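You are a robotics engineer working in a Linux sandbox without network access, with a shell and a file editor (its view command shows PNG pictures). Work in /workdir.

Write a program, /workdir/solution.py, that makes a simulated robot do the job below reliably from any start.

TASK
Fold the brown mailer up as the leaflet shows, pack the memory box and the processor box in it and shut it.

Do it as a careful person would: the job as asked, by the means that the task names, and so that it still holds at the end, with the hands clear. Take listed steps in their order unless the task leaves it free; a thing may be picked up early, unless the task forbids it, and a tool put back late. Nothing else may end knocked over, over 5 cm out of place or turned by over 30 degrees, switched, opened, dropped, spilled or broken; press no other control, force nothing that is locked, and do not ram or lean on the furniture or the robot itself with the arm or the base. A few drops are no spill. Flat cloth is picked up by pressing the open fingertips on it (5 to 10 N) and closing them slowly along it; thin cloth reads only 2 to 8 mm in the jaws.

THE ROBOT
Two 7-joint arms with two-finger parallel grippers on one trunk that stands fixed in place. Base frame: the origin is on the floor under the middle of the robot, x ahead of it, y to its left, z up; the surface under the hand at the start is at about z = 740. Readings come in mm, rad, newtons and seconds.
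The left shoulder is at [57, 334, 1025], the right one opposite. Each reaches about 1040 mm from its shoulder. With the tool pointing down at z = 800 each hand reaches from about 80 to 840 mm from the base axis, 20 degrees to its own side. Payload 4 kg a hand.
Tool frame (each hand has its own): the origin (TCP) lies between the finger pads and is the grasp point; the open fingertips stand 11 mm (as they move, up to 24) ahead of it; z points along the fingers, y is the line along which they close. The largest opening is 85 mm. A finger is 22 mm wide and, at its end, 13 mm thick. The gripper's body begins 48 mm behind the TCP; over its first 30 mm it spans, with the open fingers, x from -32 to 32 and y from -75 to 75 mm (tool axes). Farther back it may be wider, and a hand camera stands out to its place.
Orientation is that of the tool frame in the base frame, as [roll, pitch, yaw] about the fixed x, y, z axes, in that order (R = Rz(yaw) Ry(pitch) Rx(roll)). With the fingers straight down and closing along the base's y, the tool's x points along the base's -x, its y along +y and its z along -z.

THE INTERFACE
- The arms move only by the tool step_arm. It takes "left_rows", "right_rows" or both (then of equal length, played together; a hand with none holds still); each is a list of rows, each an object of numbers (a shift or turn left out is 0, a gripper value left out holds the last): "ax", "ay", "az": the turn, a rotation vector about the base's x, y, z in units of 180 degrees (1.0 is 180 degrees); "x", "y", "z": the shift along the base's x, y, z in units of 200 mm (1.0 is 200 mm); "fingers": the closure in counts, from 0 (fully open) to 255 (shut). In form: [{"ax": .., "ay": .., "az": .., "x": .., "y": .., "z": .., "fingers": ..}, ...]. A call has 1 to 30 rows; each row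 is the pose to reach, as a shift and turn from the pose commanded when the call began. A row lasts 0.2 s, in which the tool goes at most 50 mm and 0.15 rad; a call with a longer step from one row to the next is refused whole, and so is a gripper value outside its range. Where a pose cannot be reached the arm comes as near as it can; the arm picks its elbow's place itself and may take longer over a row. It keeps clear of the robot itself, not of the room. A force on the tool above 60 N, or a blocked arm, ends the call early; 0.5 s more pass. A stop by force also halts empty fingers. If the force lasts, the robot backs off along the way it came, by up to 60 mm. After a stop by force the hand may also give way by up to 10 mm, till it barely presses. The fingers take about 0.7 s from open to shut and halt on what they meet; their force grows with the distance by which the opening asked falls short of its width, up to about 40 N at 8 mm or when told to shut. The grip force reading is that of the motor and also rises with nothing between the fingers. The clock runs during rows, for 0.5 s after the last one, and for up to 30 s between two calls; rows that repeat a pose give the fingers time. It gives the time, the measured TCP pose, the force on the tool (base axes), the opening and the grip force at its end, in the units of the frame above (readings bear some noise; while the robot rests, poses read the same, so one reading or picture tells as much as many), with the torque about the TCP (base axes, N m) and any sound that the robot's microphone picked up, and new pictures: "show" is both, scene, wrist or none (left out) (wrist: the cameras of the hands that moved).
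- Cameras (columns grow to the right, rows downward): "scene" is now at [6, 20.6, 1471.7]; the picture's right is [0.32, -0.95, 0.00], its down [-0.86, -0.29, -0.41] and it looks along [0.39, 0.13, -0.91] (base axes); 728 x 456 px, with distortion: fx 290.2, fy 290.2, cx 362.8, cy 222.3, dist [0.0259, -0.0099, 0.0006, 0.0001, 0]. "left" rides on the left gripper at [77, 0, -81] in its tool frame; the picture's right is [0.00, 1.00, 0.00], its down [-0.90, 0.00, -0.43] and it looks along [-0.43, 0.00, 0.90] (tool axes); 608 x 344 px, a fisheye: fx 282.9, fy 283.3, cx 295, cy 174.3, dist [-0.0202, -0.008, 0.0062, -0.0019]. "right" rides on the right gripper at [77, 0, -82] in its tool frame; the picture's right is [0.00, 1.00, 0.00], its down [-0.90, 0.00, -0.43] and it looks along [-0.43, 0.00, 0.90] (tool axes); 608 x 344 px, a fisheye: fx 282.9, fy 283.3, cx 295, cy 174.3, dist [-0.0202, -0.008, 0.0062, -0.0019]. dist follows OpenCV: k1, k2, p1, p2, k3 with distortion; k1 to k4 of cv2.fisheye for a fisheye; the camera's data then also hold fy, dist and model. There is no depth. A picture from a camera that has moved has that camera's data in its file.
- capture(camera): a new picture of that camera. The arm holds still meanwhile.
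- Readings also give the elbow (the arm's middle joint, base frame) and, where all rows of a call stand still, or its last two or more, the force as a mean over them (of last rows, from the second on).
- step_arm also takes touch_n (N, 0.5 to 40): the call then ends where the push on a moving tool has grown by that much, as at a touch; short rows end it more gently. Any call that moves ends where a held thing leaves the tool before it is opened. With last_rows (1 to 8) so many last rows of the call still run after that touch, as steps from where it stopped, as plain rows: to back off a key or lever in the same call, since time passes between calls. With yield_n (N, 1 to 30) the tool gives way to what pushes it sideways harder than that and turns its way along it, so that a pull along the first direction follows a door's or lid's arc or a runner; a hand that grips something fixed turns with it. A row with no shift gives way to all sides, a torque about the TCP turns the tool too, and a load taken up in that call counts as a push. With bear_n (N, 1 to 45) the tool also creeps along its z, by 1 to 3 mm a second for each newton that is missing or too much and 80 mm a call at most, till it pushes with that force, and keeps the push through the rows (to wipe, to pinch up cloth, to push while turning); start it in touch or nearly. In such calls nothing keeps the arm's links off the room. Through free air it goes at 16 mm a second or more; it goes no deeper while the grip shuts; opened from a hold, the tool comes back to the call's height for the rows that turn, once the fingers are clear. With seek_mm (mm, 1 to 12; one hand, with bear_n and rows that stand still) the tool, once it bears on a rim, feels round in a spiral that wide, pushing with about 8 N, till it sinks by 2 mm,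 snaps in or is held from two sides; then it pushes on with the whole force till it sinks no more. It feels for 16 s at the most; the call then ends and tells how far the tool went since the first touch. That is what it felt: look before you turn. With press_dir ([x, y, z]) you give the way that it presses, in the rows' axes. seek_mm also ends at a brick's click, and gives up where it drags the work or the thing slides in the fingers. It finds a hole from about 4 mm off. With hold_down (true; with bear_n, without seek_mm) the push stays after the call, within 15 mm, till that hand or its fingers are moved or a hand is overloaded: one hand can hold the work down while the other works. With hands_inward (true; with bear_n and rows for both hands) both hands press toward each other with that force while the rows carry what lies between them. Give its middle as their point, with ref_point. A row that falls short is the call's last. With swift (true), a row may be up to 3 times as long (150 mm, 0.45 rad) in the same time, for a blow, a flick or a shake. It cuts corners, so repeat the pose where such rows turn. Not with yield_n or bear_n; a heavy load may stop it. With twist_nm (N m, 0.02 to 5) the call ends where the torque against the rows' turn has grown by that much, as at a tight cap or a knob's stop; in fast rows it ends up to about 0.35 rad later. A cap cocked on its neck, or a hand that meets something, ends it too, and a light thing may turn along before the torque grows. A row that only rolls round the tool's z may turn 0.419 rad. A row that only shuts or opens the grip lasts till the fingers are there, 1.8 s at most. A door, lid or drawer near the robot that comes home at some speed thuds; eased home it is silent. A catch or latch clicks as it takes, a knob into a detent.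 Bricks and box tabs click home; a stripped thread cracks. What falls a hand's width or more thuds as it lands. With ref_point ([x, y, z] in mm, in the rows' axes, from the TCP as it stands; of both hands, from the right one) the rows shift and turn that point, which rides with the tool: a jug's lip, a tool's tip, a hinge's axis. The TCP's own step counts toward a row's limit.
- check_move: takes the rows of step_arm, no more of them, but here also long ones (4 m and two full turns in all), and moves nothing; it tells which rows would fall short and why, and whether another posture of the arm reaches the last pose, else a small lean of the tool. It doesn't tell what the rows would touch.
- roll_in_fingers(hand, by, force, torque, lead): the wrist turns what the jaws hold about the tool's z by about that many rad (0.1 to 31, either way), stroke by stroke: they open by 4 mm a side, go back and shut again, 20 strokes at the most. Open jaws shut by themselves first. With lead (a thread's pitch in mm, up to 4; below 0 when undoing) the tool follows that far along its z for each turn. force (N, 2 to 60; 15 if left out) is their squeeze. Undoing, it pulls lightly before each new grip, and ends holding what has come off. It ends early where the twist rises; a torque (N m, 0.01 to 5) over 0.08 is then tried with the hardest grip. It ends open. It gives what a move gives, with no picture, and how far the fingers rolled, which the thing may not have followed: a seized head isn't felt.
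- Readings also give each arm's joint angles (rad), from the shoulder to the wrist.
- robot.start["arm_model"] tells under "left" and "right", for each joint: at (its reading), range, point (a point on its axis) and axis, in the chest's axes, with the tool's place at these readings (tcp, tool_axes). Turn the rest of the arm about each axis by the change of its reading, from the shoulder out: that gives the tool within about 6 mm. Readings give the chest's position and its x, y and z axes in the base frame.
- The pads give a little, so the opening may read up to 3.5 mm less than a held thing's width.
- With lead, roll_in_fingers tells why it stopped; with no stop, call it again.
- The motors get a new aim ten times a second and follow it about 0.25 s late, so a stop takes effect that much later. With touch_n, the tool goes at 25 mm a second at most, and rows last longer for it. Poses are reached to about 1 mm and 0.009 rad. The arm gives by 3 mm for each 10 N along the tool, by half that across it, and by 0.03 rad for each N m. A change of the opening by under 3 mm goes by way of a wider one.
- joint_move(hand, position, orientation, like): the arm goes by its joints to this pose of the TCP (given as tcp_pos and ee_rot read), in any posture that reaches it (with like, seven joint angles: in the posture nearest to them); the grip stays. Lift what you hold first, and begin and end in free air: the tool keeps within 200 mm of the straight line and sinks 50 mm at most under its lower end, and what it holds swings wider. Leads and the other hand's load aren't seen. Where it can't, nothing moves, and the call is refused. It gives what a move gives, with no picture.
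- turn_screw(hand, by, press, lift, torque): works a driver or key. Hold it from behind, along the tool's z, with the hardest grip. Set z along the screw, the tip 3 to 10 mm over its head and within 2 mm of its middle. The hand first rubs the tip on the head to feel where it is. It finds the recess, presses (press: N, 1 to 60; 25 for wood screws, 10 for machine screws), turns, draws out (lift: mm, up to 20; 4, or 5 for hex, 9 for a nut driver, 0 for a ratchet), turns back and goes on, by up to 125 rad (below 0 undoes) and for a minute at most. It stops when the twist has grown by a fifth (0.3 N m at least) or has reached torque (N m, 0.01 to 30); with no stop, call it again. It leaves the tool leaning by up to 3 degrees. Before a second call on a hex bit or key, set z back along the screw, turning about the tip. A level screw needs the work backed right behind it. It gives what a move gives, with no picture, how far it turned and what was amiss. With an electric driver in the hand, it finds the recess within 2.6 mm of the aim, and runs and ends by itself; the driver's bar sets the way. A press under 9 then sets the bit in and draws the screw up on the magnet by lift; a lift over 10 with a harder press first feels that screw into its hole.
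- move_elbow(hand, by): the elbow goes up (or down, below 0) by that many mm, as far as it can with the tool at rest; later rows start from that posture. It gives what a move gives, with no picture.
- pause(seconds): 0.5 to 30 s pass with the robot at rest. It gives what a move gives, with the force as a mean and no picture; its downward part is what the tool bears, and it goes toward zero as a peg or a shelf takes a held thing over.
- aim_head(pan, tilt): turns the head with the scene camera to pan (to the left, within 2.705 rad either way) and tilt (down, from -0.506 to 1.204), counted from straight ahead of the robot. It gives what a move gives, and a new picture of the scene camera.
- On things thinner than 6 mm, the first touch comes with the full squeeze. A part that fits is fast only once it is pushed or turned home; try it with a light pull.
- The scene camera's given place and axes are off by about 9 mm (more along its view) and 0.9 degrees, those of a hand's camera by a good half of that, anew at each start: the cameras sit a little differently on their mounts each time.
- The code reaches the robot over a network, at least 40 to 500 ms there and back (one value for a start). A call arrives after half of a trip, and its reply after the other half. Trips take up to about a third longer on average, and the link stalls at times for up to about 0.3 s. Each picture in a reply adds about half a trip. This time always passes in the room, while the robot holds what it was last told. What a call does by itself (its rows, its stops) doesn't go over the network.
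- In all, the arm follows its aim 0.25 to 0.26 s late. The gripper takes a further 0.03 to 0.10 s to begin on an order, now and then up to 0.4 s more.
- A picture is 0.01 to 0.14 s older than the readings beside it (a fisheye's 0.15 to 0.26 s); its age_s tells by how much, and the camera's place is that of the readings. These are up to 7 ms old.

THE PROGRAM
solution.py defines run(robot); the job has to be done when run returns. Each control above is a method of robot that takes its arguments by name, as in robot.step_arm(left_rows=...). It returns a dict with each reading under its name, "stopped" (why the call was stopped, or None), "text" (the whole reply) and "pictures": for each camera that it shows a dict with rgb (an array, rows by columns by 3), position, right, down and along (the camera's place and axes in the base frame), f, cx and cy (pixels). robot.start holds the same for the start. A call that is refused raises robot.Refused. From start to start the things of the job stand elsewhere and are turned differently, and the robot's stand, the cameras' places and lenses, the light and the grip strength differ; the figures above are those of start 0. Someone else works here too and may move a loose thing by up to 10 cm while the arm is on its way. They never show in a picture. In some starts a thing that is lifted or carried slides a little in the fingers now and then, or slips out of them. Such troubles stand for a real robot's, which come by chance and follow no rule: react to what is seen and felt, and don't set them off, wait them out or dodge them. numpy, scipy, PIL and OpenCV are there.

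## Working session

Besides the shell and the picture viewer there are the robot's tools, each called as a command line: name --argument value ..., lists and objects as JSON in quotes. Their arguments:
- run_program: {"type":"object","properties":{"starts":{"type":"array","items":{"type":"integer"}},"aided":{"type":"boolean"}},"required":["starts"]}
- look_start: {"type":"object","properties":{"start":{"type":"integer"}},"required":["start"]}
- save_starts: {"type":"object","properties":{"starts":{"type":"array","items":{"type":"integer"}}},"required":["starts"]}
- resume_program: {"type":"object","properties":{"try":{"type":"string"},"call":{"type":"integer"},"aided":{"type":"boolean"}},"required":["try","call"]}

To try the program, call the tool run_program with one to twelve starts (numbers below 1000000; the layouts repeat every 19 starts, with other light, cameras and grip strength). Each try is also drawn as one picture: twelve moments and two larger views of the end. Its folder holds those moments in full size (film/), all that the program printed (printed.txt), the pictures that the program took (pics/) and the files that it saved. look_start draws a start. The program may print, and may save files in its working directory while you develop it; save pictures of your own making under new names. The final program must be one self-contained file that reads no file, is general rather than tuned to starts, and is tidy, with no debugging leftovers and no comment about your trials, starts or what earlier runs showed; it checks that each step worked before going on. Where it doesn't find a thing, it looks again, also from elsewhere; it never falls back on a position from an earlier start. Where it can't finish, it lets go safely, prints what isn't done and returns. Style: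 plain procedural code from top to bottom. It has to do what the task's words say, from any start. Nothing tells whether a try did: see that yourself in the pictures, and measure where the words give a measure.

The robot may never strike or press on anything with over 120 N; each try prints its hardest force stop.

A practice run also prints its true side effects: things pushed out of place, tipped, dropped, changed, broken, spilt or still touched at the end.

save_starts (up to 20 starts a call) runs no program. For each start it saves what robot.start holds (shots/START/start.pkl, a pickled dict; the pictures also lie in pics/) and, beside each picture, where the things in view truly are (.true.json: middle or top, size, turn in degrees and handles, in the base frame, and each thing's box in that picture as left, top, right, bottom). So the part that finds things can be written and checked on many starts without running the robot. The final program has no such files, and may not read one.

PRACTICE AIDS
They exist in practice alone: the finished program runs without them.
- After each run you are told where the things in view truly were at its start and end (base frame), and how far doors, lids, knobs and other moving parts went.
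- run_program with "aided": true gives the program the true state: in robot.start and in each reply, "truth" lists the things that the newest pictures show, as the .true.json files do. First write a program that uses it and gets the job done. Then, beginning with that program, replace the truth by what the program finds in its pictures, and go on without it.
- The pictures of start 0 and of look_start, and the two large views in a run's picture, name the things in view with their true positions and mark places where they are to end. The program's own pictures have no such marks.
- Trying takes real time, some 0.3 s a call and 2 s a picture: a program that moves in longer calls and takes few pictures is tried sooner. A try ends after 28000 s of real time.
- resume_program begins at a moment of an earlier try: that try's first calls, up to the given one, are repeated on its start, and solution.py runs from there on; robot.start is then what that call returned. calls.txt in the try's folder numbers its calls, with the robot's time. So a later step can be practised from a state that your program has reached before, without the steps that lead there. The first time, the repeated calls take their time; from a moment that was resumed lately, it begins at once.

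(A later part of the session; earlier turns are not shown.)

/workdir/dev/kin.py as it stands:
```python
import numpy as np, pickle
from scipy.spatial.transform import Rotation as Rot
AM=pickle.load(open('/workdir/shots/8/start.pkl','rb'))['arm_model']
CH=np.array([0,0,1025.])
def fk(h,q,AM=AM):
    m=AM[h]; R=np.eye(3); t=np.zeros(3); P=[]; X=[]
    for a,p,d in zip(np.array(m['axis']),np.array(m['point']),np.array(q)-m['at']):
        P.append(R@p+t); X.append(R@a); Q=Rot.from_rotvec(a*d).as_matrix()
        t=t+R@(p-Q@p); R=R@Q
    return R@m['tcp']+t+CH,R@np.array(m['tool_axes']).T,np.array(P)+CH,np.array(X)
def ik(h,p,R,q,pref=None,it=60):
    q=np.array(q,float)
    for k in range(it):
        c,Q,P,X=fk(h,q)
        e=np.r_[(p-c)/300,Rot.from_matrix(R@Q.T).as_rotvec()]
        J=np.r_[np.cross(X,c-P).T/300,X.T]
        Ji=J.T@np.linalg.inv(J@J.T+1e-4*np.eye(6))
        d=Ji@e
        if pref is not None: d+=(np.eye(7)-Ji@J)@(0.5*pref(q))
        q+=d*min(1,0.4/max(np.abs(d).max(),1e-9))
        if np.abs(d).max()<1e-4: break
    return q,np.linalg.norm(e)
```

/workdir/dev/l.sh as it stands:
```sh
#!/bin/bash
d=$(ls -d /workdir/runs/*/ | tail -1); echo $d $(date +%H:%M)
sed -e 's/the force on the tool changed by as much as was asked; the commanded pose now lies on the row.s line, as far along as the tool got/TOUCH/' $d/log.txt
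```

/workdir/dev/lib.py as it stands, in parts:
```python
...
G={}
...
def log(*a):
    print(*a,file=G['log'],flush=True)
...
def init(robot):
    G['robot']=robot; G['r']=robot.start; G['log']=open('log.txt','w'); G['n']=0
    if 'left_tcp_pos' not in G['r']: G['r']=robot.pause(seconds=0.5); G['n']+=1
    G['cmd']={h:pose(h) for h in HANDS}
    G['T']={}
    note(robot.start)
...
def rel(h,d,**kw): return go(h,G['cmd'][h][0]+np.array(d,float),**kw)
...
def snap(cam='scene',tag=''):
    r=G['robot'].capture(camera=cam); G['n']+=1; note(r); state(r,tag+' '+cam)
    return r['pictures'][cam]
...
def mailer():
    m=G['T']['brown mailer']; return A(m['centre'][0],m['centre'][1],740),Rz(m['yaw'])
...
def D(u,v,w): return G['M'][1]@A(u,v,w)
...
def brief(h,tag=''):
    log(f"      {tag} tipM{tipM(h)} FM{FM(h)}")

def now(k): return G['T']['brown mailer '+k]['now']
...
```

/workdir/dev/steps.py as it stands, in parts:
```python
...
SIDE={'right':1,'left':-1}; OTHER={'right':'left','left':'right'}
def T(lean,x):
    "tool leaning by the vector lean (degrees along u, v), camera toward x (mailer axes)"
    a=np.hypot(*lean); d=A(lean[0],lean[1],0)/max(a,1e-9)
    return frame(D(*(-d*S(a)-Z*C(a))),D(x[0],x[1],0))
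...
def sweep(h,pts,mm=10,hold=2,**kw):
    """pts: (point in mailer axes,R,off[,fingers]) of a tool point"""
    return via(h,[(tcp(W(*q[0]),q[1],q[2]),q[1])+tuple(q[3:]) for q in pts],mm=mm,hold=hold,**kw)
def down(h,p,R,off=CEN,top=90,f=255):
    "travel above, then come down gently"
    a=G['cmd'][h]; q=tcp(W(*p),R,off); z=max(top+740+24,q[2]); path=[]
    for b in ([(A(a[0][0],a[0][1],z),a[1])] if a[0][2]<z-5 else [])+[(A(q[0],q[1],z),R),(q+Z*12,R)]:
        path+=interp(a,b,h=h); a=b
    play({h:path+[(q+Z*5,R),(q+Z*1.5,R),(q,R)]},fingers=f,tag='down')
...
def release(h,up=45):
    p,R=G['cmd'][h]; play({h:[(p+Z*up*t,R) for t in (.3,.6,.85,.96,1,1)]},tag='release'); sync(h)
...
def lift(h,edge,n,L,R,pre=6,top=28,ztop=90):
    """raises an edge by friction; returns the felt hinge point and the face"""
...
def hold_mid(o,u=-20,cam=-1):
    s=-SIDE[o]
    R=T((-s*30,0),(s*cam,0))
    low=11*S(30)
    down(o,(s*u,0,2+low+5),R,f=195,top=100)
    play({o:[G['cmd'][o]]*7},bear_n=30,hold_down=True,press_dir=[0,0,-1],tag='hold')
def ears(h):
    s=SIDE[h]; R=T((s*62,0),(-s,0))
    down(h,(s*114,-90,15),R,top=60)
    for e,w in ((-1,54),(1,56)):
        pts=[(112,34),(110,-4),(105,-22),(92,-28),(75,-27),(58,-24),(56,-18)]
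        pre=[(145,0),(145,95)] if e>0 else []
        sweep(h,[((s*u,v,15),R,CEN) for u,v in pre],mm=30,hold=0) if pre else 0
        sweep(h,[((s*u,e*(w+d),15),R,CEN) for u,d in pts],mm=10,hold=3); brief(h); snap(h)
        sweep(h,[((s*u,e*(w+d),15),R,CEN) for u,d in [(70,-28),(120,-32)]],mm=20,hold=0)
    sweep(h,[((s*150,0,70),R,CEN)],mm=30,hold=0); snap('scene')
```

```bash
cd /workdir && bash dev/l.sh | tail -n +8
```

```text
[6] 164.8 arc R p[ 327.5 -370.9  788.4] e[ 0.5 -4.9  0.2] a[-0.7 -0.3 -0.4] F[  0.  -10.7   4.2] g0.0 
       tipM[209.2   0.6  24.5] FM[10.7 -0.   4.2]
[148.    0.    0.4]
[7] 167.4  R p[ 323.4 -318.2  842.2] e[ 0.4 -1.3 -1.7] a[-0.2 -0.2 -0.1] F[-0.4  0.1 -0.6] g0.0 
       tipM[156.3  -3.5  78.3] FM[-0.1 -0.4 -0.6]
[8] SEEN  scene: ([327.0, -162.0, 741.0], -90.0, 0) F=60 B=59 Lfe=-7 Lbe=-1 Low=0 Lwt=1 Rfe=81 Rbe=92 Row=21 Rwt=13 Riw=55 Rwg=0
[9] 170.6  R p[ 319.8 -231.9  855.6] e[ 0.8  0.1 -1.1] a[-0.2 -0.3 -0.1] F[-0.5 -0.5  0.3] g0.0 
       tipM[70.  -7.1 91.7] FM[ 0.5 -0.5  0.3]
[10] SEEN  scene: ([327.0, -163.0, 741.0], -90.0, 0) F=60 B=59 Lid=0 Lfe=-7 Lbe=-1 Low=0 Lwt=1 Rfe=81 Rbe=92 Row=3 Rwt=-2 Rwg=0
[11] 172.6  R p[ 318.5 -211.4  829.5] e[-0.5  0.  -1.3] a[-0.2 -0.3 -0.1] F[-0.2 -0.1  0. ] g0.0 
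       tipM[49.5 -8.4 65.6] FM[ 0.1 -0.2  0. ]
[12] SEEN  scene: ([327.0, -163.0, 741.0], -90.0, 0) F=60 B=59 Lid=0 Lfe=-7 Lbe=-1 Low=0 Lwt=1 Rfe=81 Rbe=92 Row=3 Rwt=-2 Rwg=0
[13] 174.6  R p[ 318.5 -210.6  812.3] e[-0.5  0.  -1.9] a[-0.2 -0.3 -0.1] F[ 0.1 -0.9 -1. ] g0.0 
       tipM[48.7 -8.4 48.4] FM[ 0.9  0.1 -1. ]
[14] SEEN  scene: ([327.0, -163.0, 741.0], -90.0, 0) F=60 B=59 Lid=0 Lfe=-7 Lbe=-1 Low=0 Lwt=1 Rfe=81 Rbe=92 Row=3 Rwt=-2 Rwg=0
[15] 176.3  R p[ 317.7 -211.2  800.4] e[-1.3  0.  -1.4] a[-0.2 -0.3 -0.1] F[-0.7 -0.3  0.2] g0.0 
       tipM[49.3 -9.2 36.5] FM[ 0.3 -0.7  0.2]
[16] SEEN  scene: ([327.0, -163.0, 741.0], -90.0, 0) F=60 B=59 Lid=0 Lfe=-7 Lbe=-1 Low=0 Lwt=1 Rfe=81 Rbe=92 Row=3 Rwt=-2 Rwg=0
[17] 178.1  R p[ 318.4 -212.1  785.2] e[-0.6  0.1 -1.8] a[-0.1 -0.3 -0.1] F[-0.6  0.8  0.3] g0.0 
       tipM[50.1 -8.5 21.3] FM[-0.8 -0.6  0.3]
[18] SEEN  scene: ([327.0, -163.0, 741.0], -90.0, 0) F=60 B=59 Lid=0 Lfe=-7 Lbe=-1 Low=0 Lwt=1 Rfe=81 Rbe=92 Row=3 Rwt=-2 Riw=24
[19] 179.8  R p[ 318.9 -221.1  776.1] e[-0.1 -0.7  0.3] a[-0.1 -0.3 -0.1] F[ 0.6 -0.9  0.2] g0.0 
       tipM[59.1 -8.  12.2] FM[0.9 0.6 0.2]
[20] SEEN  scene: ([327.0, -163.0, 741.0], -90.0, 0) F=60 B=59 Lid=0 Lfe=-7 Lbe=-1 Low=0 Lwt=1 Rfe=81 Rbe=92 Row=3 Rwt=-2 Riw=24
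[21] 181.5  R p[ 318.8 -230.1  771.2] e[-0.2 -0.9 -0.2] a[-0.2 -0.3 -0.1] F[ 0.2 -0.4 -0.1] g0.0 
       tipM[68.2 -8.1  7.3] FM[ 0.4  0.2 -0.1]
[22] SEEN  scene: ([327.0, -163.0, 741.0], -90.0, 0) F=60 B=59 Lid=0 Lfe=-7 Lbe=-1 Low=0 Lwt=1 Rfe=81 Rbe=92 Row=3 Rwt=-2 Riw=24
[23] 184.0  R p[ 318.5 -244.8  770.8] e[-0.5 -0.6 -0.6] a[-0.1 -0.3 -0.1] F[-1.5 -0.8 -0.5] g0.0 
       tipM[82.8 -8.4  6.9] FM[ 0.8 -1.5 -0.5]
[24] SEEN  right: ([327.0, -163.0, 741.0], -90.0, 0) F=60 B=59 Lid=0 Lfe=-7 Lbe=-1 Low=0 Lwt=1 Rfe=74 Rbe=83 Row=3 Rwt=-2 Riw=24
[25] SEEN  scene: ([327.0, -163.0, 741.0], -90.0, 0) F=60 B=59 Lid=0 Lfe=-7 Lbe=-1 Low=0 Lwt=1 Rfe=74 Rbe=83 Row=3 Rwt=-2 Riw=24
```

```bash
cd /workdir && cat > solution.py <<'E'
import sys; sys.path.insert(0,'/workdir/dev')
from steps import *
def run(robot):
    init(robot); G['M']=mailer()
    h='right'; s=1; V=-8
    R=T((0,0),(s,0))
    rel(h,[0,-40,60])
    H,pts,f=lift(h,(s*204,0),(-s,0),57,R,ztop=110); log(H)
    P=lambda *a:[((s*u,V,w),R,CEN) for u,w in a]
    sweep(h,pts+P((160,68),(131,87),(100,93),(74,88),(60,75),(56,63)),hold=1); brief(h); snap()
    if now('right inner wall')<40: return
    for seq in ([(57,55),(60,48)],[(62,40)],[(64,28)],[(66,16)],[(67,7)]):
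        r=sweep(h,P(*seq),mm=7,touch_n=20); brief(h); snap()
        if r['stopped']: return
    for k in range(3):
        rel(h,D(s*4,0,0),mm=2,hold=3); brief(h); snap('right')
E
```

```text
(no output)
```

resume_program --try "024_start10" --call 64 --aided true

```text
start 10: the program ran to its end; ended at 172 s after 10 calls; force stops 0; side effects: mailer is still touched; mailer right inner is still touched; picture: runs/029_start10/film.png
truly, at the start (base frame, mm): brown mailer middle [455.0, -89.0, 741.0], turned 176.0 degrees; memory box middle [321.0, 141.0, 748.0], turned -135.0 degrees; brown mailer inside top [454.0, -93.0, 742.0], turned 176.0 degrees; processor box middle [457.0, 129.0, 748.0], turned -18.0 degrees; key switch middle [439.0, 274.0, 756.0], turned -90.0 degrees; key switch middle [439.0, 316.0, 756.0], turned -90.0 degrees; small knob middle [483.0, 402.0, 748.0], turned -90.0 degrees; key switch middle [395.0, 274.0, 756.0], turned -90.0 degrees; key switch middle [395.0, 316.0, 756.0], turned -90.0 degrees; rubber stamp middle [635.0, 115.0, 779.0], turned -100.0 degrees; leaflet middle [737.0, 460.0, 873.0], turned -90.0 degrees; switch holder middle [373.0, 295.0, 747.0], turned -90.0 degrees; small knob middle [483.0, 460.0, 748.0], turned -90.0 degrees; brown mailer lid middle [444.0, -245.0, 741.0], turned to -0.0 degrees (shut 90.0, open 0.0); key switch middle [351.0, 274.0, 756.0], turned -90.0 degrees; key switch middle [351.0, 316.0, 756.0], turned -90.0 degrees
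truly, at the end (base frame, mm): brown mailer middle [327.0, -163.0, 741.0], turned -90.0 degrees; memory box middle [321.0, 141.0, 748.0], turned -135.0 degrees; brown mailer inside top [331.0, -163.0, 742.0], turned -90.0 degrees; processor box middle [457.0, 129.0, 748.0], turned -18.0 degrees; brown mailer right wall top middle [326.0, -241.0, 799.0], turned to 11.2 degrees (shut 90.0, open 0.0); brown mailer right inner wall middle [326.0, -216.0, 789.0], turned to 98.4 degrees (shut 90.0, open 0.0); brown mailer right outer wall middle [326.0, -245.0, 769.0], turned to 96.3 degrees (shut 90.0, open 0.0); brown mailer right front ear middle [281.0, -241.0, 775.0], turned to 102.2 degrees (shut 90.0, open 0.0); brown mailer back wall middle [392.0, -163.0, 765.0], turned to 59.2 degrees (shut 90.0, open 0.0); brown mailer front wall middle [262.0, -162.0, 765.0], turned to 60.7 degrees (shut 90.0, open 0.0); brown mailer right back ear middle [372.0, -242.0, 775.0], turned to 101.7 degrees (shut 90.0, open 0.0); brown mailer left outer wall middle [328.0, -49.0, 741.0], turned to 0.0 degrees (shut 90.0, open 0.0); brown mailer left back ear middle [393.0, -58.0, 763.0], turned to -1.2 degrees (shut 90.0, open 0.0); brown mailer left front ear middle [262.0, -57.0, 763.0], turned to -6.8 degrees (shut 90.0, open 0.0); brown mailer left wall top middle [328.0, -18.0, 741.0], turned to 1.2 degrees (shut 90.0, open 0.0); brown mailer right lid wing middle [432.0, -262.0, 833.0], turned to 0.2 degrees (shut 90.0, open 0.0)
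truly, parts that move: brown mailer lid turns from 90 (shut) to 0 (open) degrees: -0 at the start, -0 to 0.3 on the way, 0.3 at the end; brown mailer back wall turns from 90 (shut) to 0 (open) degrees: 59.2 at the start, 59.2 to 59.2 on the way, 59.2 at the end; brown mailer front wall turns from 90 (shut) to 0 (open) degrees: 60.2 at the start, 60.2 to 60.7 on the way, 60.7 at the end; brown mailer right inner wall turns from 90 (shut) to 0 (open) degrees: -0 at the start, -0 to 98.4 on the way, 98.4 at the end; brown mailer right wall top turns from 90 (shut) to 0 (open) degrees: 0.2 at the start, 0.2 to 14.2 on the way, 11.2 at the end; brown mailer left outer wall turns from 90 (shut) to 0 (open) degrees: 0 at the start, 0 to 0 on the way, 0 at the end; brown mailer right outer wall turns from 90 (shut) to 0 (open) degrees: 0 at the start, -0.1 to 96.3 on the way, 96.3 at the end; brown mailer left back ear turns from 90 (shut) to 0 (open) degrees: -1.2 at the start, -1.2 to -1.2 on the way, -1.2 at the end
```

```bash
cd /workdir && bash dev/l.sh | tail -n +11
```

```text
[7] 170.4  R p[ 319.2 -218.8  826.2] e[ 0.2 -0.8 -0.7] a[-0.  -0.  -0.2] F[ 0.9 -0.3  0.3] g0.0 
       tipM[56.8 -7.8 62.3] FM[0.3 0.9 0.3]
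[8] SEEN  scene: ([327.0, -162.0, 741.0], -90.0, 0) F=60 B=59 Lfe=-7 Lbe=-1 Low=0 Lwt=1 Rfe=102 Rbe=101 Row=96 Rwt=14 Riw=70 Rwg=0
[9] 172.2  R p[ 319.3 -219.4  820.9] e[ 0.3 -0.6  0.1] a[-0.  -0.  -0.2] F[-0.5 -0.3  3.4] g0.0 stopped in row 5 (right hand): TOUCH
       tipM[57.4 -7.7 57. ] FM[ 0.3 -0.5  3.4]
[10] SEEN  scene: ([327.0, -163.0, 741.0], -90.0, 0) F=61 B=59 Lfe=-7 Lbe=-1 Low=0 Lwt=1 Rfe=102 Rbe=102 Row=96 Rwt=11 Riw=98 Rwg=0
```

```bash
cd /workdir && python3 - <<'E'
s=open('dev/steps.py').read()
s=s.replace("pts=[(112,34),(110,-4),(105,-22),(92,-28),(75,-27),(58,-24),(56,-18)]","pts=[(112,34),(110,-4),(105,-24),(92,-33),(78,-34),(66,-33)]")
s=s.replace("[(70,-28),(120,-32)]","[(90,-38),(125,-38)]")
s+='''
def roll(h):
    s=SIDE[h]; V=-8
    R=T((0,0),(s,0))
    H,pts,f=lift(h,(s*204,0),(-s,0),57,R,ztop=110); log(H)
    P=lambda *a:[((s*u,V,w),R,CEN) for u,w in a]
    sweep(h,pts+P((160,72),(131,93),(100,101),(74,94),(55,78),(44,64)),hold=1); brief(h); snap()
    for seq in ([(36,62)],[(36,52),(42,40)],[(52,26)],[(60,14)],[(66,7)]):
        r=sweep(h,P(*seq),mm=7,touch_n=20); brief(h); snap()
        if r['stopped']: return
    for k in range(3):
        rel(h,D(s*4,0,0),mm=2,hold=3); brief(h); snap(h)
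'''
open('dev/steps.py','w').write(s)
E
cat > solution.py <<'E'
import sys; sys.path.insert(0,'/workdir/dev')
from steps import *
def run(robot):
    init(robot); G['M']=mailer()
    release('left'); rel('right',[0,-150,0])
    hold_mid('left',u=-30)
    ears('right')
    rel('right',[0,-40,60])
    roll('right')
E
```

```text
(no output)
```

resume_program --try "023_start10" --call 49 --aided true

```text
start 10: the program ran to its end; ended at 185 s after 39 calls; force stops 0; side effects: mailer is still touched; picture: runs/030_start10/film.png
truly, at the start (base frame, mm): brown mailer middle [455.0, -89.0, 741.0], turned 176.0 degrees; memory box middle [321.0, 141.0, 748.0], turned -135.0 degrees; brown mailer inside top [454.0, -93.0, 742.0], turned 176.0 degrees; processor box middle [457.0, 129.0, 748.0], turned -18.0 degrees; key switch middle [439.0, 274.0, 756.0], turned -90.0 degrees; key switch middle [439.0, 316.0, 756.0], turned -90.0 degrees; small knob middle [483.0, 402.0, 748.0], turned -90.0 degrees; key switch middle [395.0, 274.0, 756.0], turned -90.0 degrees; key switch middle [395.0, 316.0, 756.0], turned -90.0 degrees; rubber stamp middle [635.0, 115.0, 779.0], turned -100.0 degrees; leaflet middle [737.0, 460.0, 873.0], turned -90.0 degrees; switch holder middle [373.0, 295.0, 747.0], turned -90.0 degrees; small knob middle [483.0, 460.0, 748.0], turned -90.0 degrees; brown mailer lid middle [444.0, -245.0, 741.0], turned to -0.0 degrees (shut 90.0, open 0.0); key switch middle [351.0, 274.0, 756.0], turned -90.0 degrees; key switch middle [351.0, 316.0, 756.0], turned -90.0 degrees
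truly, at the end (base frame, mm): brown mailer middle [326.0, -162.0, 741.0], turned -91.0 degrees; memory box middle [321.0, 141.0, 748.0], turned -135.0 degrees; brown mailer inside top [330.0, -162.0, 742.0], turned -91.0 degrees; processor box middle [457.0, 129.0, 748.0], turned -18.0 degrees; brown mailer right front ear middle [286.0, -254.0, 772.0], turned to 66.5 degrees (shut 90.0, open 0.0); brown mailer right outer wall middle [324.0, -276.0, 741.0], turned to 0.0 degrees (shut 90.0, open 0.0); brown mailer right back ear middle [366.0, -255.0, 773.0], turned to 68.8 degrees (shut 90.0, open 0.0); brown mailer front wall middle [268.0, -161.0, 768.0], turned to 75.2 degrees (shut 90.0, open 0.0); brown mailer right wall top middle [324.0, -307.0, 741.0], turned to 0.4 degrees (shut 90.0, open 0.0); brown mailer back wall middle [388.0, -164.0, 767.0], turned to 67.5 degrees (shut 90.0, open 0.0); brown mailer left outer wall middle [328.0, -48.0, 741.0], turned to 0.0 degrees (shut 90.0, open 0.0); brown mailer left back ear middle [390.0, -58.0, 765.0], turned to -1.2 degrees (shut 90.0, open 0.0); brown mailer left front ear middle [267.0, -56.0, 766.0], turned to -9.1 degrees (shut 90.0, open 0.0); brown mailer right inner wall middle [323.0, -333.0, 754.0], turned to 28.2 degrees (shut 90.0, open 0.0); brown mailer left wall top middle [329.0, -18.0, 741.0], turned to 1.2 degrees (shut 90.0, open 0.0); brown mailer right lid wing middle [416.0, -262.0, 840.0], turned to 0.2 degrees (shut 90.0, open 0.0)
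truly, parts that move: brown mailer lid turns from 90 (shut) to 0 (open) degrees: -0 at the start, -0 to 1.2 on the way, 0.8 at the end; brown mailer left wall top turns from 90 (shut) to 0 (open) degrees: 2.9 at the start, 1.2 to 2.9 on the way, 1.2 at the end; brown mailer left outer wall turns from 90 (shut) to 0 (open) degrees: -0.2 at the start, -0.2 to -0 on the way, 0 at the end; brown mailer left inner wall turns from 90 (shut) to 0 (open) degrees: 0 at the start, 0 to 0 on the way, 0 at the end; brown mailer left front ear turns from 90 (shut) to 0 (open) degrees: -9.1 at the start, -9.1 to -9.1 on the way, -9.1 at the end; brown mailer left back ear turns from 90 (shut) to 0 (open) degrees: -1.3 at the start, -1.3 to -1.2 on the way, -1.2 at the end; brown mailer tuck flap turns from 90 (shut) to 0 (open) degrees: -3.2 at the start, -3.2 to -3.2 on the way, -3.2 at the end; brown mailer left lid wing turns from 90 (shut) to 0 (open) degrees: 1.2 at the start, 1 to 1.2 on the way, 1 at the end
```

```bash
cd /workdir && bash dev/l.sh | grep -E "SEEN|tipM|lick|stopped" | sed -e 's/Lfe.*Rfe/Rfe/'
```

```text
       tipM[ 66.7 -18.   16.2] FM[0.4 0.7 0.5]
[8] SEEN  right: ([326.0, -161.0, 741.0], -91.0, 0) F=78 B=69 Lid=1 Rfe=127 Rbe=-1 Row=0 Rwt=-0 Riw=-0
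       tipM[67.9 26.1 14.5] FM[ 0.3 -0.3  0.9]
[12] SEEN  right: ([326.0, -161.0, 741.0], -91.0, 0) F=75 B=70 Lid=1 Rfe=66 Rbe=132 Row=0 Rwt=-0 Riw=-0 Rwg=0
[15] SEEN  scene: ([326.0, -162.0, 741.0], -91.0, 0) F=75 B=68 Rfe=66 Rbe=69 Row=0 Rwt=-0 Riw=-0 Rwg=0
[19] 160.5 table R p[ 323.7 -384.5  764.3] e[ 2.6 -1.5  0. ] a[-0. -0.  0.] F[-0.7 -0.6 -0.2] g0.0 stopped in row 4 (right hand): TOUCH
       tipM[213.6   3.    0.8] FM[ 7.8 -1.9 -0.1]
       tipM[208.5   3.3  25. ] FM[ 5.5 -1.3  2.4]
       tipM[45.1 -4.5 64.1] FM[ 0.1  0.4 -0.1]
[23] SEEN  scene: ([326.0, -162.0, 741.0], -91.0, 0) F=75 B=68 Lid=1 Rfe=66 Rbe=69 Row=0 Rwg=0
       tipM[37.6 -4.6 61.8] FM[ 0.5 -0.2  0.2]
[25] SEEN  scene: ([326.0, -162.0, 741.0], -91.0, 0) F=75 B=68 Lid=1 Rfe=66 Rbe=69 Row=0 Rwg=0
       tipM[43.  -4.9 39. ] FM[ 0.5 -0.3 -0.2]
[27] SEEN  scene: ([326.0, -162.0, 741.0], -91.0, 0) F=75 B=68 Lid=1 Rfe=66 Rbe=69 Row=0 Rwt=0 Rwg=0
       tipM[53.8 -6.1 24.6] FM[ 0.1  0.  -0.5]
[29] SEEN  scene: ([326.0, -162.0, 741.0], -91.0, 0) F=75 B=68 Lid=1 Rfe=66 Rbe=69 Row=0 Rwt=0 Rwg=0
       tipM[61.3 -6.4 12.9] FM[ 0.5  0.8 -1. ]
[31] SEEN  scene: ([326.0, -162.0, 741.0], -91.0, 0) F=75 B=68 Lid=1 Rfe=66 Rbe=69 Row=0 Rwt=0 Riw=28
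       tipM[67.1 -5.9  5.3] FM[-0.4 -0.5  0.4]
[33] SEEN  scene: ([326.0, -162.0, 741.0], -91.0, 0) F=75 B=68 Lid=1 Rfe=66 Rbe=69 Row=0 Rwt=0 Riw=28
       tipM[71.8 -4.7  7.1] FM[-0.6 -0.1  0.3]
[35] SEEN  right: ([326.0, -162.0, 741.0], -91.0, 0) F=75 B=68 Lid=1 Rfe=66 Rbe=69 Row=0 Rwt=0 Riw=28
       tipM[75.7 -5.2  6.6] FM[-0.1  0.4  0.4]
[37] SEEN  right: ([326.0, -162.0, 741.0], -91.0, 0) F=75 B=68 Rfe=66 Rbe=69 Row=0 Rwt=0 Riw=28 Rwg=0
       tipM[79.3 -5.5  7. ] FM[ 0.4 -0.1  0.3]
[39] SEEN  right: ([326.0, -162.0, 741.0], -91.0, 0) F=75 B=68 Rfe=66 Rbe=69 Row=0 Rwt=0 Riw=28 Rwg=0
```

```bash
cd /workdir && python3 - <<'E'
s=open('dev/steps.py').read()
s=s.replace("    sweep(h,pts+P((160,72),(131,93),(100,101),(74,94),(55,78),(44,64)),hold=1); brief(h); snap()\n",
"""    for seq in (pts,P((160,50)),P((145,62)),P((125,78)),P((100,88)),P((76,86)),P((60,76)),P((46,64))):
        sweep(h,seq,hold=1); brief(h); snap()
""")
s=s.replace("[(36,62)],[(36,52)","[(38,62)],[(38,52)")
open('dev/steps.py','w').write(s)
E
cat > solution.py <<'E'
import sys; sys.path.insert(0,'/workdir/dev')
from steps import *
def run(robot):
    init(robot); G['M']=mailer()
    rel('right',[0,-40,60])
    roll('right')
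E
cat > dev/s.sh <<'E'
#!/bin/bash
bash /workdir/dev/l.sh | grep -E "SEEN|tipM|lick|stopped|Error|reach" | sed -e 's/Lfe.*Rfe/Rfe/' | awk '/tipM/{printf "%s",$0; next}{print}' | sed -e 's/SEEN *[a-z]*://' -e 's/  */ /g'
E
sed -n 60,68p runs/030_start10/calls.txt | cut -c1-100
```

```text
60 147.0 s step_arm
61 147.1 s capture
62 148.6 s step_arm
63 149.8 s step_arm
64 149.9 s capture
65 151.0 s step_arm
66 156.6 s step_arm
67 159.1 s step_arm
68 160.5 s step_arm
```

resume_program --try "030_start10" --call 64 --aided true

```text
start 10: the program ran to its end; ended at 191 s after 38 calls; force stops 1, the hardest at 60 N; side effects: mailer is still touched; picture: runs/031_start10/film.png
truly, at the start (base frame, mm): brown mailer middle [455.0, -89.0, 741.0], turned 176.0 degrees; memory box middle [321.0, 141.0, 748.0], turned -135.0 degrees; brown mailer inside top [454.0, -93.0, 742.0], turned 176.0 degrees; processor box middle [457.0, 129.0, 748.0], turned -18.0 degrees; key switch middle [439.0, 274.0, 756.0], turned -90.0 degrees; key switch middle [439.0, 316.0, 756.0], turned -90.0 degrees; small knob middle [483.0, 402.0, 748.0], turned -90.0 degrees; key switch middle [395.0, 274.0, 756.0], turned -90.0 degrees; key switch middle [395.0, 316.0, 756.0], turned -90.0 degrees; rubber stamp middle [635.0, 115.0, 779.0], turned -100.0 degrees; leaflet middle [737.0, 460.0, 873.0], turned -90.0 degrees; switch holder middle [373.0, 295.0, 747.0], turned -90.0 degrees; small knob middle [483.0, 460.0, 748.0], turned -90.0 degrees; brown mailer lid middle [444.0, -245.0, 741.0], turned to -0.0 degrees (shut 90.0, open 0.0); key switch middle [351.0, 274.0, 756.0], turned -90.0 degrees; key switch middle [351.0, 316.0, 756.0], turned -90.0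 degrees
truly, at the end (base frame, mm): brown mailer middle [324.0, -211.0, 741.0], turned -87.0 degrees; memory box middle [321.0, 141.0, 748.0], turned -135.0 degrees; brown mailer inside top [328.0, -210.0, 742.0], turned -87.0 degrees; processor box middle [457.0, 129.0, 748.0], turned -18.0 degrees; brown mailer left outer wall middle [318.0, -97.0, 741.0], turned to 0.1 degrees (shut 90.0, open 0.0); brown mailer left back ear middle [382.0, -102.0, 764.0], turned to -1.1 degrees (shut 90.0, open 0.0); brown mailer front wall middle [263.0, -214.0, 767.0], turned to 68.2 degrees (shut 90.0, open 0.0); brown mailer left wall top middle [316.0, -66.0, 741.0], turned to 0.8 degrees (shut 90.0, open 0.0); brown mailer back wall middle [388.0, -207.0, 766.0], turned to 62.1 degrees (shut 90.0, open 0.0); brown mailer left front ear middle [255.0, -109.0, 765.0], turned to -6.4 degrees (shut 90.0, open 0.0); brown mailer right front ear middle [288.0, -304.0, 773.0], turned to 69.9 degrees (shut 90.0, open 0.0); brown mailer right outer wall middle [330.0, -314.0, 762.0], turned to 49.6 degrees (shut 90.0, open 0.0); brown mailer right inner wall middle [330.0, -314.0, 806.0], turned to 68.6 degrees (shut 90.0, open 0.0); brown mailer left inner wall middle [314.0, -37.0, 742.0], turned to 0.0 degrees (shut 90.0, open 0.0); brown mailer right wall top middle [331.0, -333.0, 786.0], turned to 20.1 degrees (shut 90.0, open 0.0); brown mailer left lid wing middle [419.0, -107.0, 836.0], turned to 0.9 degrees (shut 90.0, open 0.0)
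truly, parts that move: brown mailer lid turns from 90 (shut) to 0 (open) degrees: -0 at the start, -0 to 1.2 on the way, 0.1 at the end; brown mailer left wall top turns from 90 (shut) to 0 (open) degrees: 2.9 at the start, 0.8 to 2.9 on the way, 0.8 at the end; brown mailer left outer wall turns from 90 (shut) to 0 (open) degrees: -0.2 at the start, -0.2 to 0.1 on the way, 0.1 at the end; brown mailer left inner wall turns from 90 (shut) to 0 (open) degrees: 0 at the start, 0 to 0 on the way, 0 at the end; brown mailer left front ear turns from 90 (shut) to 0 (open) degrees: -9.1 at the start, -9.1 to -6.4 on the way, -6.4 at the end; brown mailer left back ear turns from 90 (shut) to 0 (open) degrees: -1.3 at the start, -1.3 to -1.1 on the way, -1.1 at the end; brown mailer tuck flap turns from 90 (shut) to 0 (open) degrees: -3.2 at the start, -3.2 to -3.2 on the way, -3.2 at the end; brown mailer left lid wing turns from 90 (shut) to 0 (open) degrees: 1.2 at the start, 0.9 to 1.2 on the way, 0.9 at the end
```

```bash
cd /workdir && bash dev/s.sh
```

```text
[4] 160.5 table R p[ 321.7 -383.1 764. ] e[-0.4 -0.1 0. ] a[0. 0.1 0.1] F[ 0.2 -0.3 -0.1] g0.0 stopped in row 5 (right hand): TOUCH
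 tipM[213.7 0.2 0. ] FM[10. -2.8 -0.1] tipM[208.2 0.4 25.3] FM[11.1 -0.3 3.7] tipM[182.6 0.8 41.7] FM[ 1.3 0.7 -0.6][8] ([326.0, -162.0, 741.0], -91.0, 0) F=76 B=67 Lid=1 Rfe=67 Rbe=69 Row=4 Rwt=10 Riw=50
 tipM[160.6 -7.3 49.1] FM[0.7 0.3 0.2][10] ([326.0, -162.0, 741.0], -91.0, 0) F=76 B=67 Rfe=67 Rbe=69 Row=12 Rwt=13 Riw=62 Rwg=0
 tipM[146.2 -7.8 62.1] FM[1.4 0.3 0.1][12] ([326.0, -162.0, 741.0], -91.0, 0) F=76 B=67 Rfe=67 Rbe=69 Row=24 Rwt=12 Riw=63 Rwg=0
 tipM[126. -8.9 76.4] FM[ 0.9 -0.4 0.5][14] ([326.0, -162.0, 741.0], -91.0, 0) F=73 B=67 Rfe=69 Rbe=69 Row=42 Rwt=11 Riw=62 Rwg=0
 tipM[100.6 -9.3 86. ] FM[-0.1 -1.4 -0.4][16] ([326.0, -162.0, 741.0], -91.0, 0) F=69 B=64 Rfe=77 Rbe=75 Row=62 Rwt=10 Riw=57 Rwg=0
 tipM[76.2 -8.7 84.4] FM[ 0.2 -0.1 0.5][18] ([326.0, -162.0, 741.0], -91.0, 0) F=68 B=62 Rfe=85 Rbe=84 Row=79 Rwt=9 Riw=56 Rwg=0
 tipM[61.2 -7.5 76.8] FM[ 1.3 -0.2 0.1][20] ([326.0, -162.0, 741.0], -91.0, 0) F=68 B=62 Rfe=89 Rbe=89 Row=88 Rwt=10 Riw=61 Rwg=0
 tipM[46. -7.8 63.7] FM[-0.4 -0. 1.5][22] ([326.0, -162.0, 741.0], -91.0, 0) F=68 B=62 Lid=1 Rfe=94 Rbe=93 Row=92 Rwt=12 Riw=75
 tipM[38. -9.1 61.6] FM[-0.4 0.5 1.6][24] ([326.0, -162.0, 741.0], -91.0, 0) F=68 B=62 Lid=1 Rfe=96 Rbe=94 Row=92 Rwt=12 Riw=77
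 tipM[41.4 -7.7 40.5] FM[-0.7 -0.2 0.1][26] ([326.0, -162.0, 741.0], -91.0, 0) F=68 B=62 Lid=1 Rfe=89 Rbe=89 Row=88 Rwt=10 Riw=114
 tipM[49.6 -7. 28.2] FM[-4.2 -1.1 5.9][28] ([326.0, -162.0, 741.0], -91.0, 0) F=68 B=62 Lid=1 Rfe=89 Rbe=90 Row=90 Rwt=25 Riw=121
 tipM[54.9 -5.2 18. ] FM[-12.5 -1.6 11.8][30] ([326.0, -163.0, 741.0], -91.0, 0) F=68 B=62 Lid=1 Rfe=89 Rbe=90 Row=90 Rwt=39 Riw=119
 tipM[60.5 -5.6 10.4] FM[-12.4 1.3 9. ][32] ([326.0, -163.0, 741.0], -91.0, 0) F=68 B=63 Lid=1 Rfe=89 Rbe=90 Row=90 Rwt=47 Riw=120
[33] 187.5 R p[ 318.9 -225.7 772.9] e[0. 0. 0.] a[0. 0. 0.] F[ 1. 0. -0.6] g0.0 stopped in row 4 (left hand): the force on the tool passed its limit at 60 N (the readings are from after the stop); the commanded pose is now the measured one
 tipM[63.8 -5.9 9. ] FM[-0. 1. -0.6][34] ([324.0, -211.0, 741.0], -87.0, 0) F=68 B=62 Rfe=70 Rbe=71 Row=50 Rwt=20 Riw=70
 tipM[65.2 -5.3 9.9] FM[-0.2 -0.2 0.2][36] ([324.0, -211.0, 741.0], -87.0, 0) F=68 B=62 Lid=0 Rfe=70 Rwt=20 Riw=69
 tipM[70. -4.7 9.8] FM[0.8 1. 0.2][38] ([324.0, -211.0, 741.0], -87.0, 0) F=68 B=62 Lid=0 Rfe=70 Rwt=20 Riw=69
```

```bash
cd /workdir && cat >> dev/steps.py <<'E'
def crease(h,e,U=0,lean=0,cam=(0,-1),low=8,top=100):
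    "presses the front (e=-1) or back (e=1) wall down inward"
    R=lambda a:T((0,e*a),cam)
    down(h,(U,e*(80+lean*0.6),40),R(lean),top=top)
    pts=[((U,e*v,w),R(lean*k),CEN) for v,w,k in ((62,42,.8),(40,43,.5),(23,32,.2),(14,18,0),(12,low,0))]
    sweep(h,pts,mm=10,hold=2); brief(h); snap()
    sweep(h,[((U,e*v,w),R(lean*k),CEN) for v,w,k in ((14,20,0),(23,34,.2),(40,45,.5),(62,44,.8),(85+lean*.5,44,1))],mm=15,hold=0)
    sweep(h,[((U,e*(90+lean*1.2),top),R(lean),CEN)],mm=40,hold=0); snap()
E
cat > solution.py <<'E'
import sys; sys.path.insert(0,'/workdir/dev')
from steps import *
def run(robot):
    init(robot); G['M']=mailer()
    h='right'
    sweep(h,[((20,60,250),T((0,0),(1,0)),CEN),((20,170,235),T((0,25),(0,1)),CEN)],mm=45)
    crease(h,1,U=20,lean=25,cam=(0,1),top=235,low=9)
    sweep(h,[((20,-80,240),T((0,0),(1,0)),CEN)],mm=45)
    crease(h,-1,U=35,cam=(0,-1))
E
```

```text
(no output)
```

resume_program --try "023_start10" --call 49 --aided true

```text
start 10: the program ran to its end; ended at 154 s after 15 calls; force stops 2, the hardest at 64 N; side effects: mailer left side is still touched; picture: runs/032_start10/film.png
truly, at the start (base frame, mm): brown mailer middle [455.0, -89.0, 741.0], turned 176.0 degrees; memory box middle [321.0, 141.0, 748.0], turned -135.0 degrees; brown mailer inside top [454.0, -93.0, 742.0], turned 176.0 degrees; processor box middle [457.0, 129.0, 748.0], turned -18.0 degrees; key switch middle [439.0, 274.0, 756.0], turned -90.0 degrees; key switch middle [439.0, 316.0, 756.0], turned -90.0 degrees; small knob middle [483.0, 402.0, 748.0], turned -90.0 degrees; key switch middle [395.0, 274.0, 756.0], turned -90.0 degrees; key switch middle [395.0, 316.0, 756.0], turned -90.0 degrees; rubber stamp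 middle [635.0, 115.0, 779.0], turned -100.0 degrees; leaflet middle [737.0, 460.0, 873.0], turned -90.0 degrees; switch holder middle [373.0, 295.0, 747.0], turned -90.0 degrees; small knob middle [483.0, 460.0, 748.0], turned -90.0 degrees; brown mailer lid middle [444.0, -245.0, 741.0], turned to -0.0 degrees (shut 90.0, open 0.0); key switch middle [351.0, 274.0, 756.0], turned -90.0 degrees; key switch middle [351.0, 316.0, 756.0], turned -90.0 degrees
truly, at the end (base frame, mm): brown mailer middle [295.0, -156.0, 741.0], turned -94.0 degrees; memory box middle [321.0, 141.0, 748.0], turned -135.0 degrees; brown mailer inside top [299.0, -157.0, 742.0], turned -94.0 degrees; processor box middle [457.0, 129.0, 748.0], turned -18.0 degrees; brown mailer left wall top middle [304.0, -12.0, 741.0], turned to 1.1 degrees (shut 90.0, open 0.0); brown mailer left outer wall middle [303.0, -43.0, 741.0], turned to -0.0 degrees (shut 90.0, open 0.0); brown mailer left inner wall middle [306.0, 17.0, 742.0], turned to 0.0 degrees (shut 90.0, open 0.0); brown mailer left back ear middle [378.0, -56.0, 748.0], turned to 1.2 degrees (shut 90.0, open 0.0); brown mailer left front ear middle [241.0, -47.0, 766.0], turned to -9.1 degrees (shut 90.0, open 0.0); brown mailer front wall middle [238.0, -153.0, 768.0], turned to 75.6 degrees (shut 90.0, open 0.0); brown mailer right front ear middle [228.0, -258.0, 766.0], turned to -9.1 degrees (shut 90.0, open 0.0); brown mailer left lid wing middle [442.0, -67.0, 792.0], turned to 1.1 degrees (shut 90.0, open 0.0); brown mailer back wall middle [374.0, -161.0, 748.0], turned to 13.7 degrees (shut 90.0, open 0.0); brown mailer right outer wall middle [288.0, -270.0, 741.0], turned to 0.3 degrees (shut 90.0, open 0.0); brown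 mailer right wall top middle [286.0, -300.0, 741.0], turned to -0.0 degrees (shut 90.0, open 0.0); brown mailer lid middle [435.0, -165.0, 790.0], turned to 32.8 degrees (shut 90.0, open 0.0)
truly, parts that move: brown mailer lid turns from 90 (shut) to 0 (open) degrees: -0 at the start, -0 to 71.2 on the way, 32.8 at the end; brown mailer left wall top turns from 90 (shut) to 0 (open) degrees: 2.9 at the start, 1.1 to 2.9 on the way, 1.1 at the end; brown mailer left outer wall turns from 90 (shut) to 0 (open) degrees: -0.2 at the start, -0.2 to -0 on the way, -0 at the end; brown mailer left inner wall turns from 90 (shut) to 0 (open) degrees: 0 at the start, 0 to 0 on the way, 0 at the end; brown mailer left front ear turns from 90 (shut) to 0 (open) degrees: -9.1 at the start, -9.1 to -9.1 on the way, -9.1 at the end; brown mailer left back ear turns from 90 (shut) to 0 (open) degrees: -1.3 at the start, -1.3 to 1.2 on the way, 1.2 at the end; brown mailer tuck flap turns from 90 (shut) to 0 (open) degrees: -3.2 at the start, -9.8 to -3.2 on the way, -9.8 at the end; brown mailer left lid wing turns from 90 (shut) to 0 (open) degrees: 1.2 at the start, 1.1 to 1.2 on the way, 1.1 at the end
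```

```bash
cd /workdir && bash dev/l.sh | cut -c1-200;  python3 dev/m.py -c 3 -s 2 -crop 340,100,600,290 scene
```

```text
/workdir/runs/032_start10/ 10:45
[1] 122.8  R p[ 507.7 -185.8  996.1] e[ 3.  -0.7 -0.6] a[-0.2 -0.2 -0.1] F[0.4 0.7 0.4] g51.7 
[2] 124.7 down R p[ 435.5 -184.   880.9] e[0. 0. 0.] a[0. 0. 0.] F[ 0.3 -0.5  1.2] g0.0 stopped in row 7 (right hand): the force on the tool passed its limit at 60 N (the readings are from after the s
[3] 126.5  R p[ 429.4 -183.9  865.7] e[0. 0. 0.] a[0. 0. 0.] F[ 0.3 -0.7 -5.3] g0.0 stopped in row 7 (right hand): the force on the tool passed its limit at 64 N (the readings are from after the stop)
       tipM[ 19.9  96.5 103.3] FM[ 0.7  0.3 -5.3]
[4] SEEN  scene: ([304.0, -158.0, 741.0], -93.0, 0) F=77 B=13 Lid=40 Tk=-10 Lfe=-9 Lbe=1 Low=-0 Lwt=1 Liw=0 Lwg=1 Rbe=1 Rwg=0
[5] 131.1  R p[ 434.4 -184.1  810.2] e[ 2.2 -0.2  4.5] a[ 0.3 -0.5 -0.1] F[ 0.3 -0.7  1. ] g0.0 
[6] 132.9  R p[ 456.4 -182.9 1004. ] e[1.7 1.4 7.3] a[ 0.3 -0.7 -0.1] F[-0.1  0.8 -0.3] g0.0 
[7] SEEN  scene: ([304.0, -158.0, 741.0], -93.0, 0) F=77 B=13 Lid=33 Tk=-10 Lfe=-9 Lbe=1 Low=-0 Lwt=1 Liw=0 Lwg=1 Rfe=-9 Rwg=0
[8] 136.9  R p[ 246.8 -180.  1009.6] e[2.1 0.6 5.7] a[-0.4 -0.1 -0.2] F[-0.8  0.   0. ] g0.0 
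[9] 142.3 down R p[ 246.6 -189.6  921.2] e[2.1 0.2 3.4] a[ 0.4 -0.  -0.2] F[0.5 0.4 0. ] g0.0 
[10] 147.0 down R p[ 241.6 -195.   816.9] e[-2.8  0.6 13. ] a[-0.2  1.4 -0. ] F[-11.3  -0.7  30.9] g0.0 
[11] 150.4  R p[ 313.4 -196.6  775.9] e[1.  0.2 4. ] a[-0.2  0.5 -0.3] F[-1.1  0.6 -0.8] g0.0 
       tipM[ 34.9 -11.2  12. ] FM[-0.6 -1.1 -0.8]
[12] SEEN  scene: ([295.0, -156.0, 741.0], -94.0, 0) F=78 B=14 Lid=33 Lfe=-9 Lbe=1 Low=-0 Lwt=1 Liw=0 Rfe=-9 Rbe=1 Row=0 Rwt=-0
[13] 153.0  R p[ 242.6 -196.4  811.1] e[ 3.2 -0.9  3.2] a[-0.2  0.5 -0.3] F[-0.3 -0.3 -0.2] g0.0 
[14] 154.0  R p[ 237.2 -196.7  867.3] e[ 2.8 -1.3  3.4] a[-0.1  0.4 -0.3] F[ 0.5 -0.7  0.3] g0.0 
[15] SEEN  scene: ([295.0, -156.0, 741.0], -94.0, 0) F=76 B=14 Lid=33 Lfe=-9 Lbe=1 Low=-0 Lwt=1 Liw=0 Lwg=1 Rfe=-9 Row=0 Rwt=-0
['070_scene.png', '075_scene.png', '078_scene.png', '085_scene.png', '088_scene.png'] (1560, 760)
```

View /workdir/tmp/a.png

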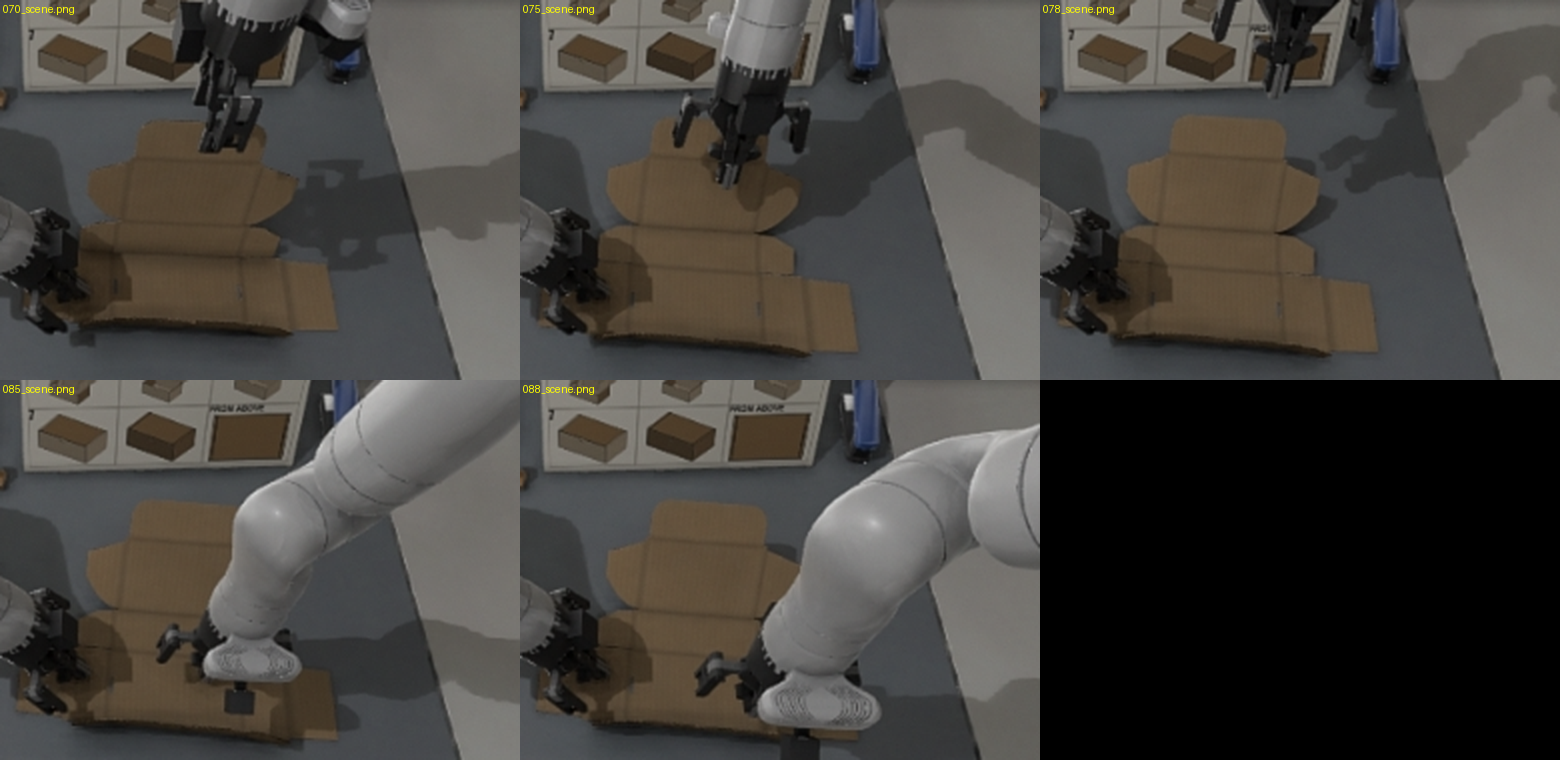

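```bash
cd /workdir && python3 - <<'E'
s=open('dev/steps.py').read()
s=s.replace("    down(h,(U,e*(80+lean*0.6),40),R(lean),top=top)\n","    sweep(h,[((U,e*(80+lean*0.7+k*top*np.tan(np.radians(lean))),40+k*top),R(lean),CEN,255) for k in (1,0.1,0)],mm=40,hold=0)\n")
s=s.replace("sweep(h,[((U,e*(90+lean*1.2),top),R(lean),CEN)],mm=40,hold=0); snap()","sweep(h,[((U,e*(85+lean*0.7+top*np.tan(np.radians(lean))),40+top),R(lean),CEN)],mm=40,hold=0); snap()")
open('dev/steps.py','w').write(s)
E
cat > solution.py <<'E'
import sys; sys.path.insert(0,'/workdir/dev')
from steps import *
def run(robot):
    init(robot); G['M']=mailer()
    h='right'
    sweep(h,[((20,60,250),T((0,0),(1,0)),CEN)],mm=45,hold=0)
    crease(h,1,U=20,lean=25,cam=(0,1),top=190,low=9)
    sweep(h,[((20,-80,240),T((0,0),(1,0)),CEN)],mm=45,hold=0)
    crease(h,-1,U=35,cam=(0,-1),top=60)
E
```

```text
(no output)
```

resume_program --try "023_start10" --call 49 --aided true

```text
start 10: the program ran to its end; ended at 153 s after 15 calls; force stops 0; side effects: mailer left side is still touched; picture: runs/033_start10/film.png
truly, at the start (base frame, mm): brown mailer middle [455.0, -89.0, 741.0], turned 176.0 degrees; memory box middle [321.0, 141.0, 748.0], turned -135.0 degrees; brown mailer inside top [454.0, -93.0, 742.0], turned 176.0 degrees; processor box middle [457.0, 129.0, 748.0], turned -18.0 degrees; key switch middle [439.0, 274.0, 756.0], turned -90.0 degrees; key switch middle [439.0, 316.0, 756.0], turned -90.0 degrees; small knob middle [483.0, 402.0, 748.0], turned -90.0 degrees; key switch middle [395.0, 274.0, 756.0], turned -90.0 degrees; key switch middle [395.0, 316.0, 756.0], turned -90.0 degrees; rubber stamp middle [635.0, 115.0, 779.0], turned -100.0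 degrees; leaflet middle [737.0, 460.0, 873.0], turned -90.0 degrees; switch holder middle [373.0, 295.0, 747.0], turned -90.0 degrees; small knob middle [483.0, 460.0, 748.0], turned -90.0 degrees; brown mailer lid middle [444.0, -245.0, 741.0], turned to -0.0 degrees (shut 90.0, open 0.0); key switch middle [351.0, 274.0, 756.0], turned -90.0 degrees; key switch middle [351.0, 316.0, 756.0], turned -90.0 degrees
truly, at the end (base frame, mm): brown mailer middle [325.0, -163.0, 741.0], turned -91.0 degrees; memory box middle [321.0, 141.0, 748.0], turned -135.0 degrees; brown mailer inside top [329.0, -163.0, 742.0], turned -91.0 degrees; processor box middle [457.0, 129.0, 748.0], turned -18.0 degrees; brown mailer left wall top middle [328.0, -18.0, 741.0], turned to 2.8 degrees (shut 90.0, open 0.0); brown mailer left outer wall middle [327.0, -49.0, 741.0], turned to -0.2 degrees (shut 90.0, open 0.0); brown mailer left inner wall middle [329.0, 11.0, 742.0], turned to 0.0 degrees (shut 90.0, open 0.0); brown mailer left front ear middle [261.0, -56.0, 763.0], turned to -6.1 degrees (shut 90.0, open 0.0); brown mailer left back ear middle [387.0, -59.0, 766.0], turned to -11.6 degrees (shut 90.0, open 0.0); brown mailer front wall middle [260.0, -161.0, 765.0], turned to 59.9 degrees (shut 90.0, open 0.0); brown mailer left lid wing middle [396.0, -66.0, 847.0], turned to 0.6 degrees (shut 90.0, open 0.0); brown mailer right front ear middle [257.0, -267.0, 763.0], turned to -6.2 degrees (shut 90.0, open 0.0); brown mailer back wall middle [381.0, -164.0, 769.0], turned to 80.0 degrees (shut 90.0, open 0.0); brown mailer lid middle [394.0, -164.0, 845.0], turned to 0.5 degrees (shut 90.0, open 0.0); brown mailer right lid wing middle [393.0, -262.0, 847.0], turned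 to 0.2 degrees (shut 90.0, open 0.0); brown mailer right outer wall middle [323.0, -276.0, 741.0], turned to 0.1 degrees (shut 90.0, open 0.0)
truly, parts that move: brown mailer lid turns from 90 (shut) to 0 (open) degrees: -0 at the start, -0.9 to 1.2 on the way, 0.5 at the end; brown mailer left wall top turns from 90 (shut) to 0 (open) degrees: 2.9 at the start, 2.8 to 2.9 on the way, 2.8 at the end; brown mailer left outer wall turns from 90 (shut) to 0 (open) degrees: -0.2 at the start, -0.2 to -0 on the way, -0.2 at the end; brown mailer left inner wall turns from 90 (shut) to 0 (open) degrees: 0 at the start, 0 to 0 on the way, 0 at the end; brown mailer left front ear turns from 90 (shut) to 0 (open) degrees: -9.1 at the start, -9.1 to -4.1 on the way, -6.1 at the end; brown mailer left back ear turns from 90 (shut) to 0 (open) degrees: -1.3 at the start, -24.9 to -1.3 on the way, -11.6 at the end; brown mailer tuck flap turns from 90 (shut) to 0 (open) degrees: -3.2 at the start, -89 to -3.2 on the way, -45.2 at the end; brown mailer left lid wing turns from 90 (shut) to 0 (open) degrees: 1.2 at the start, 0.6 to 1.2 on the way, 0.6 at the end
```

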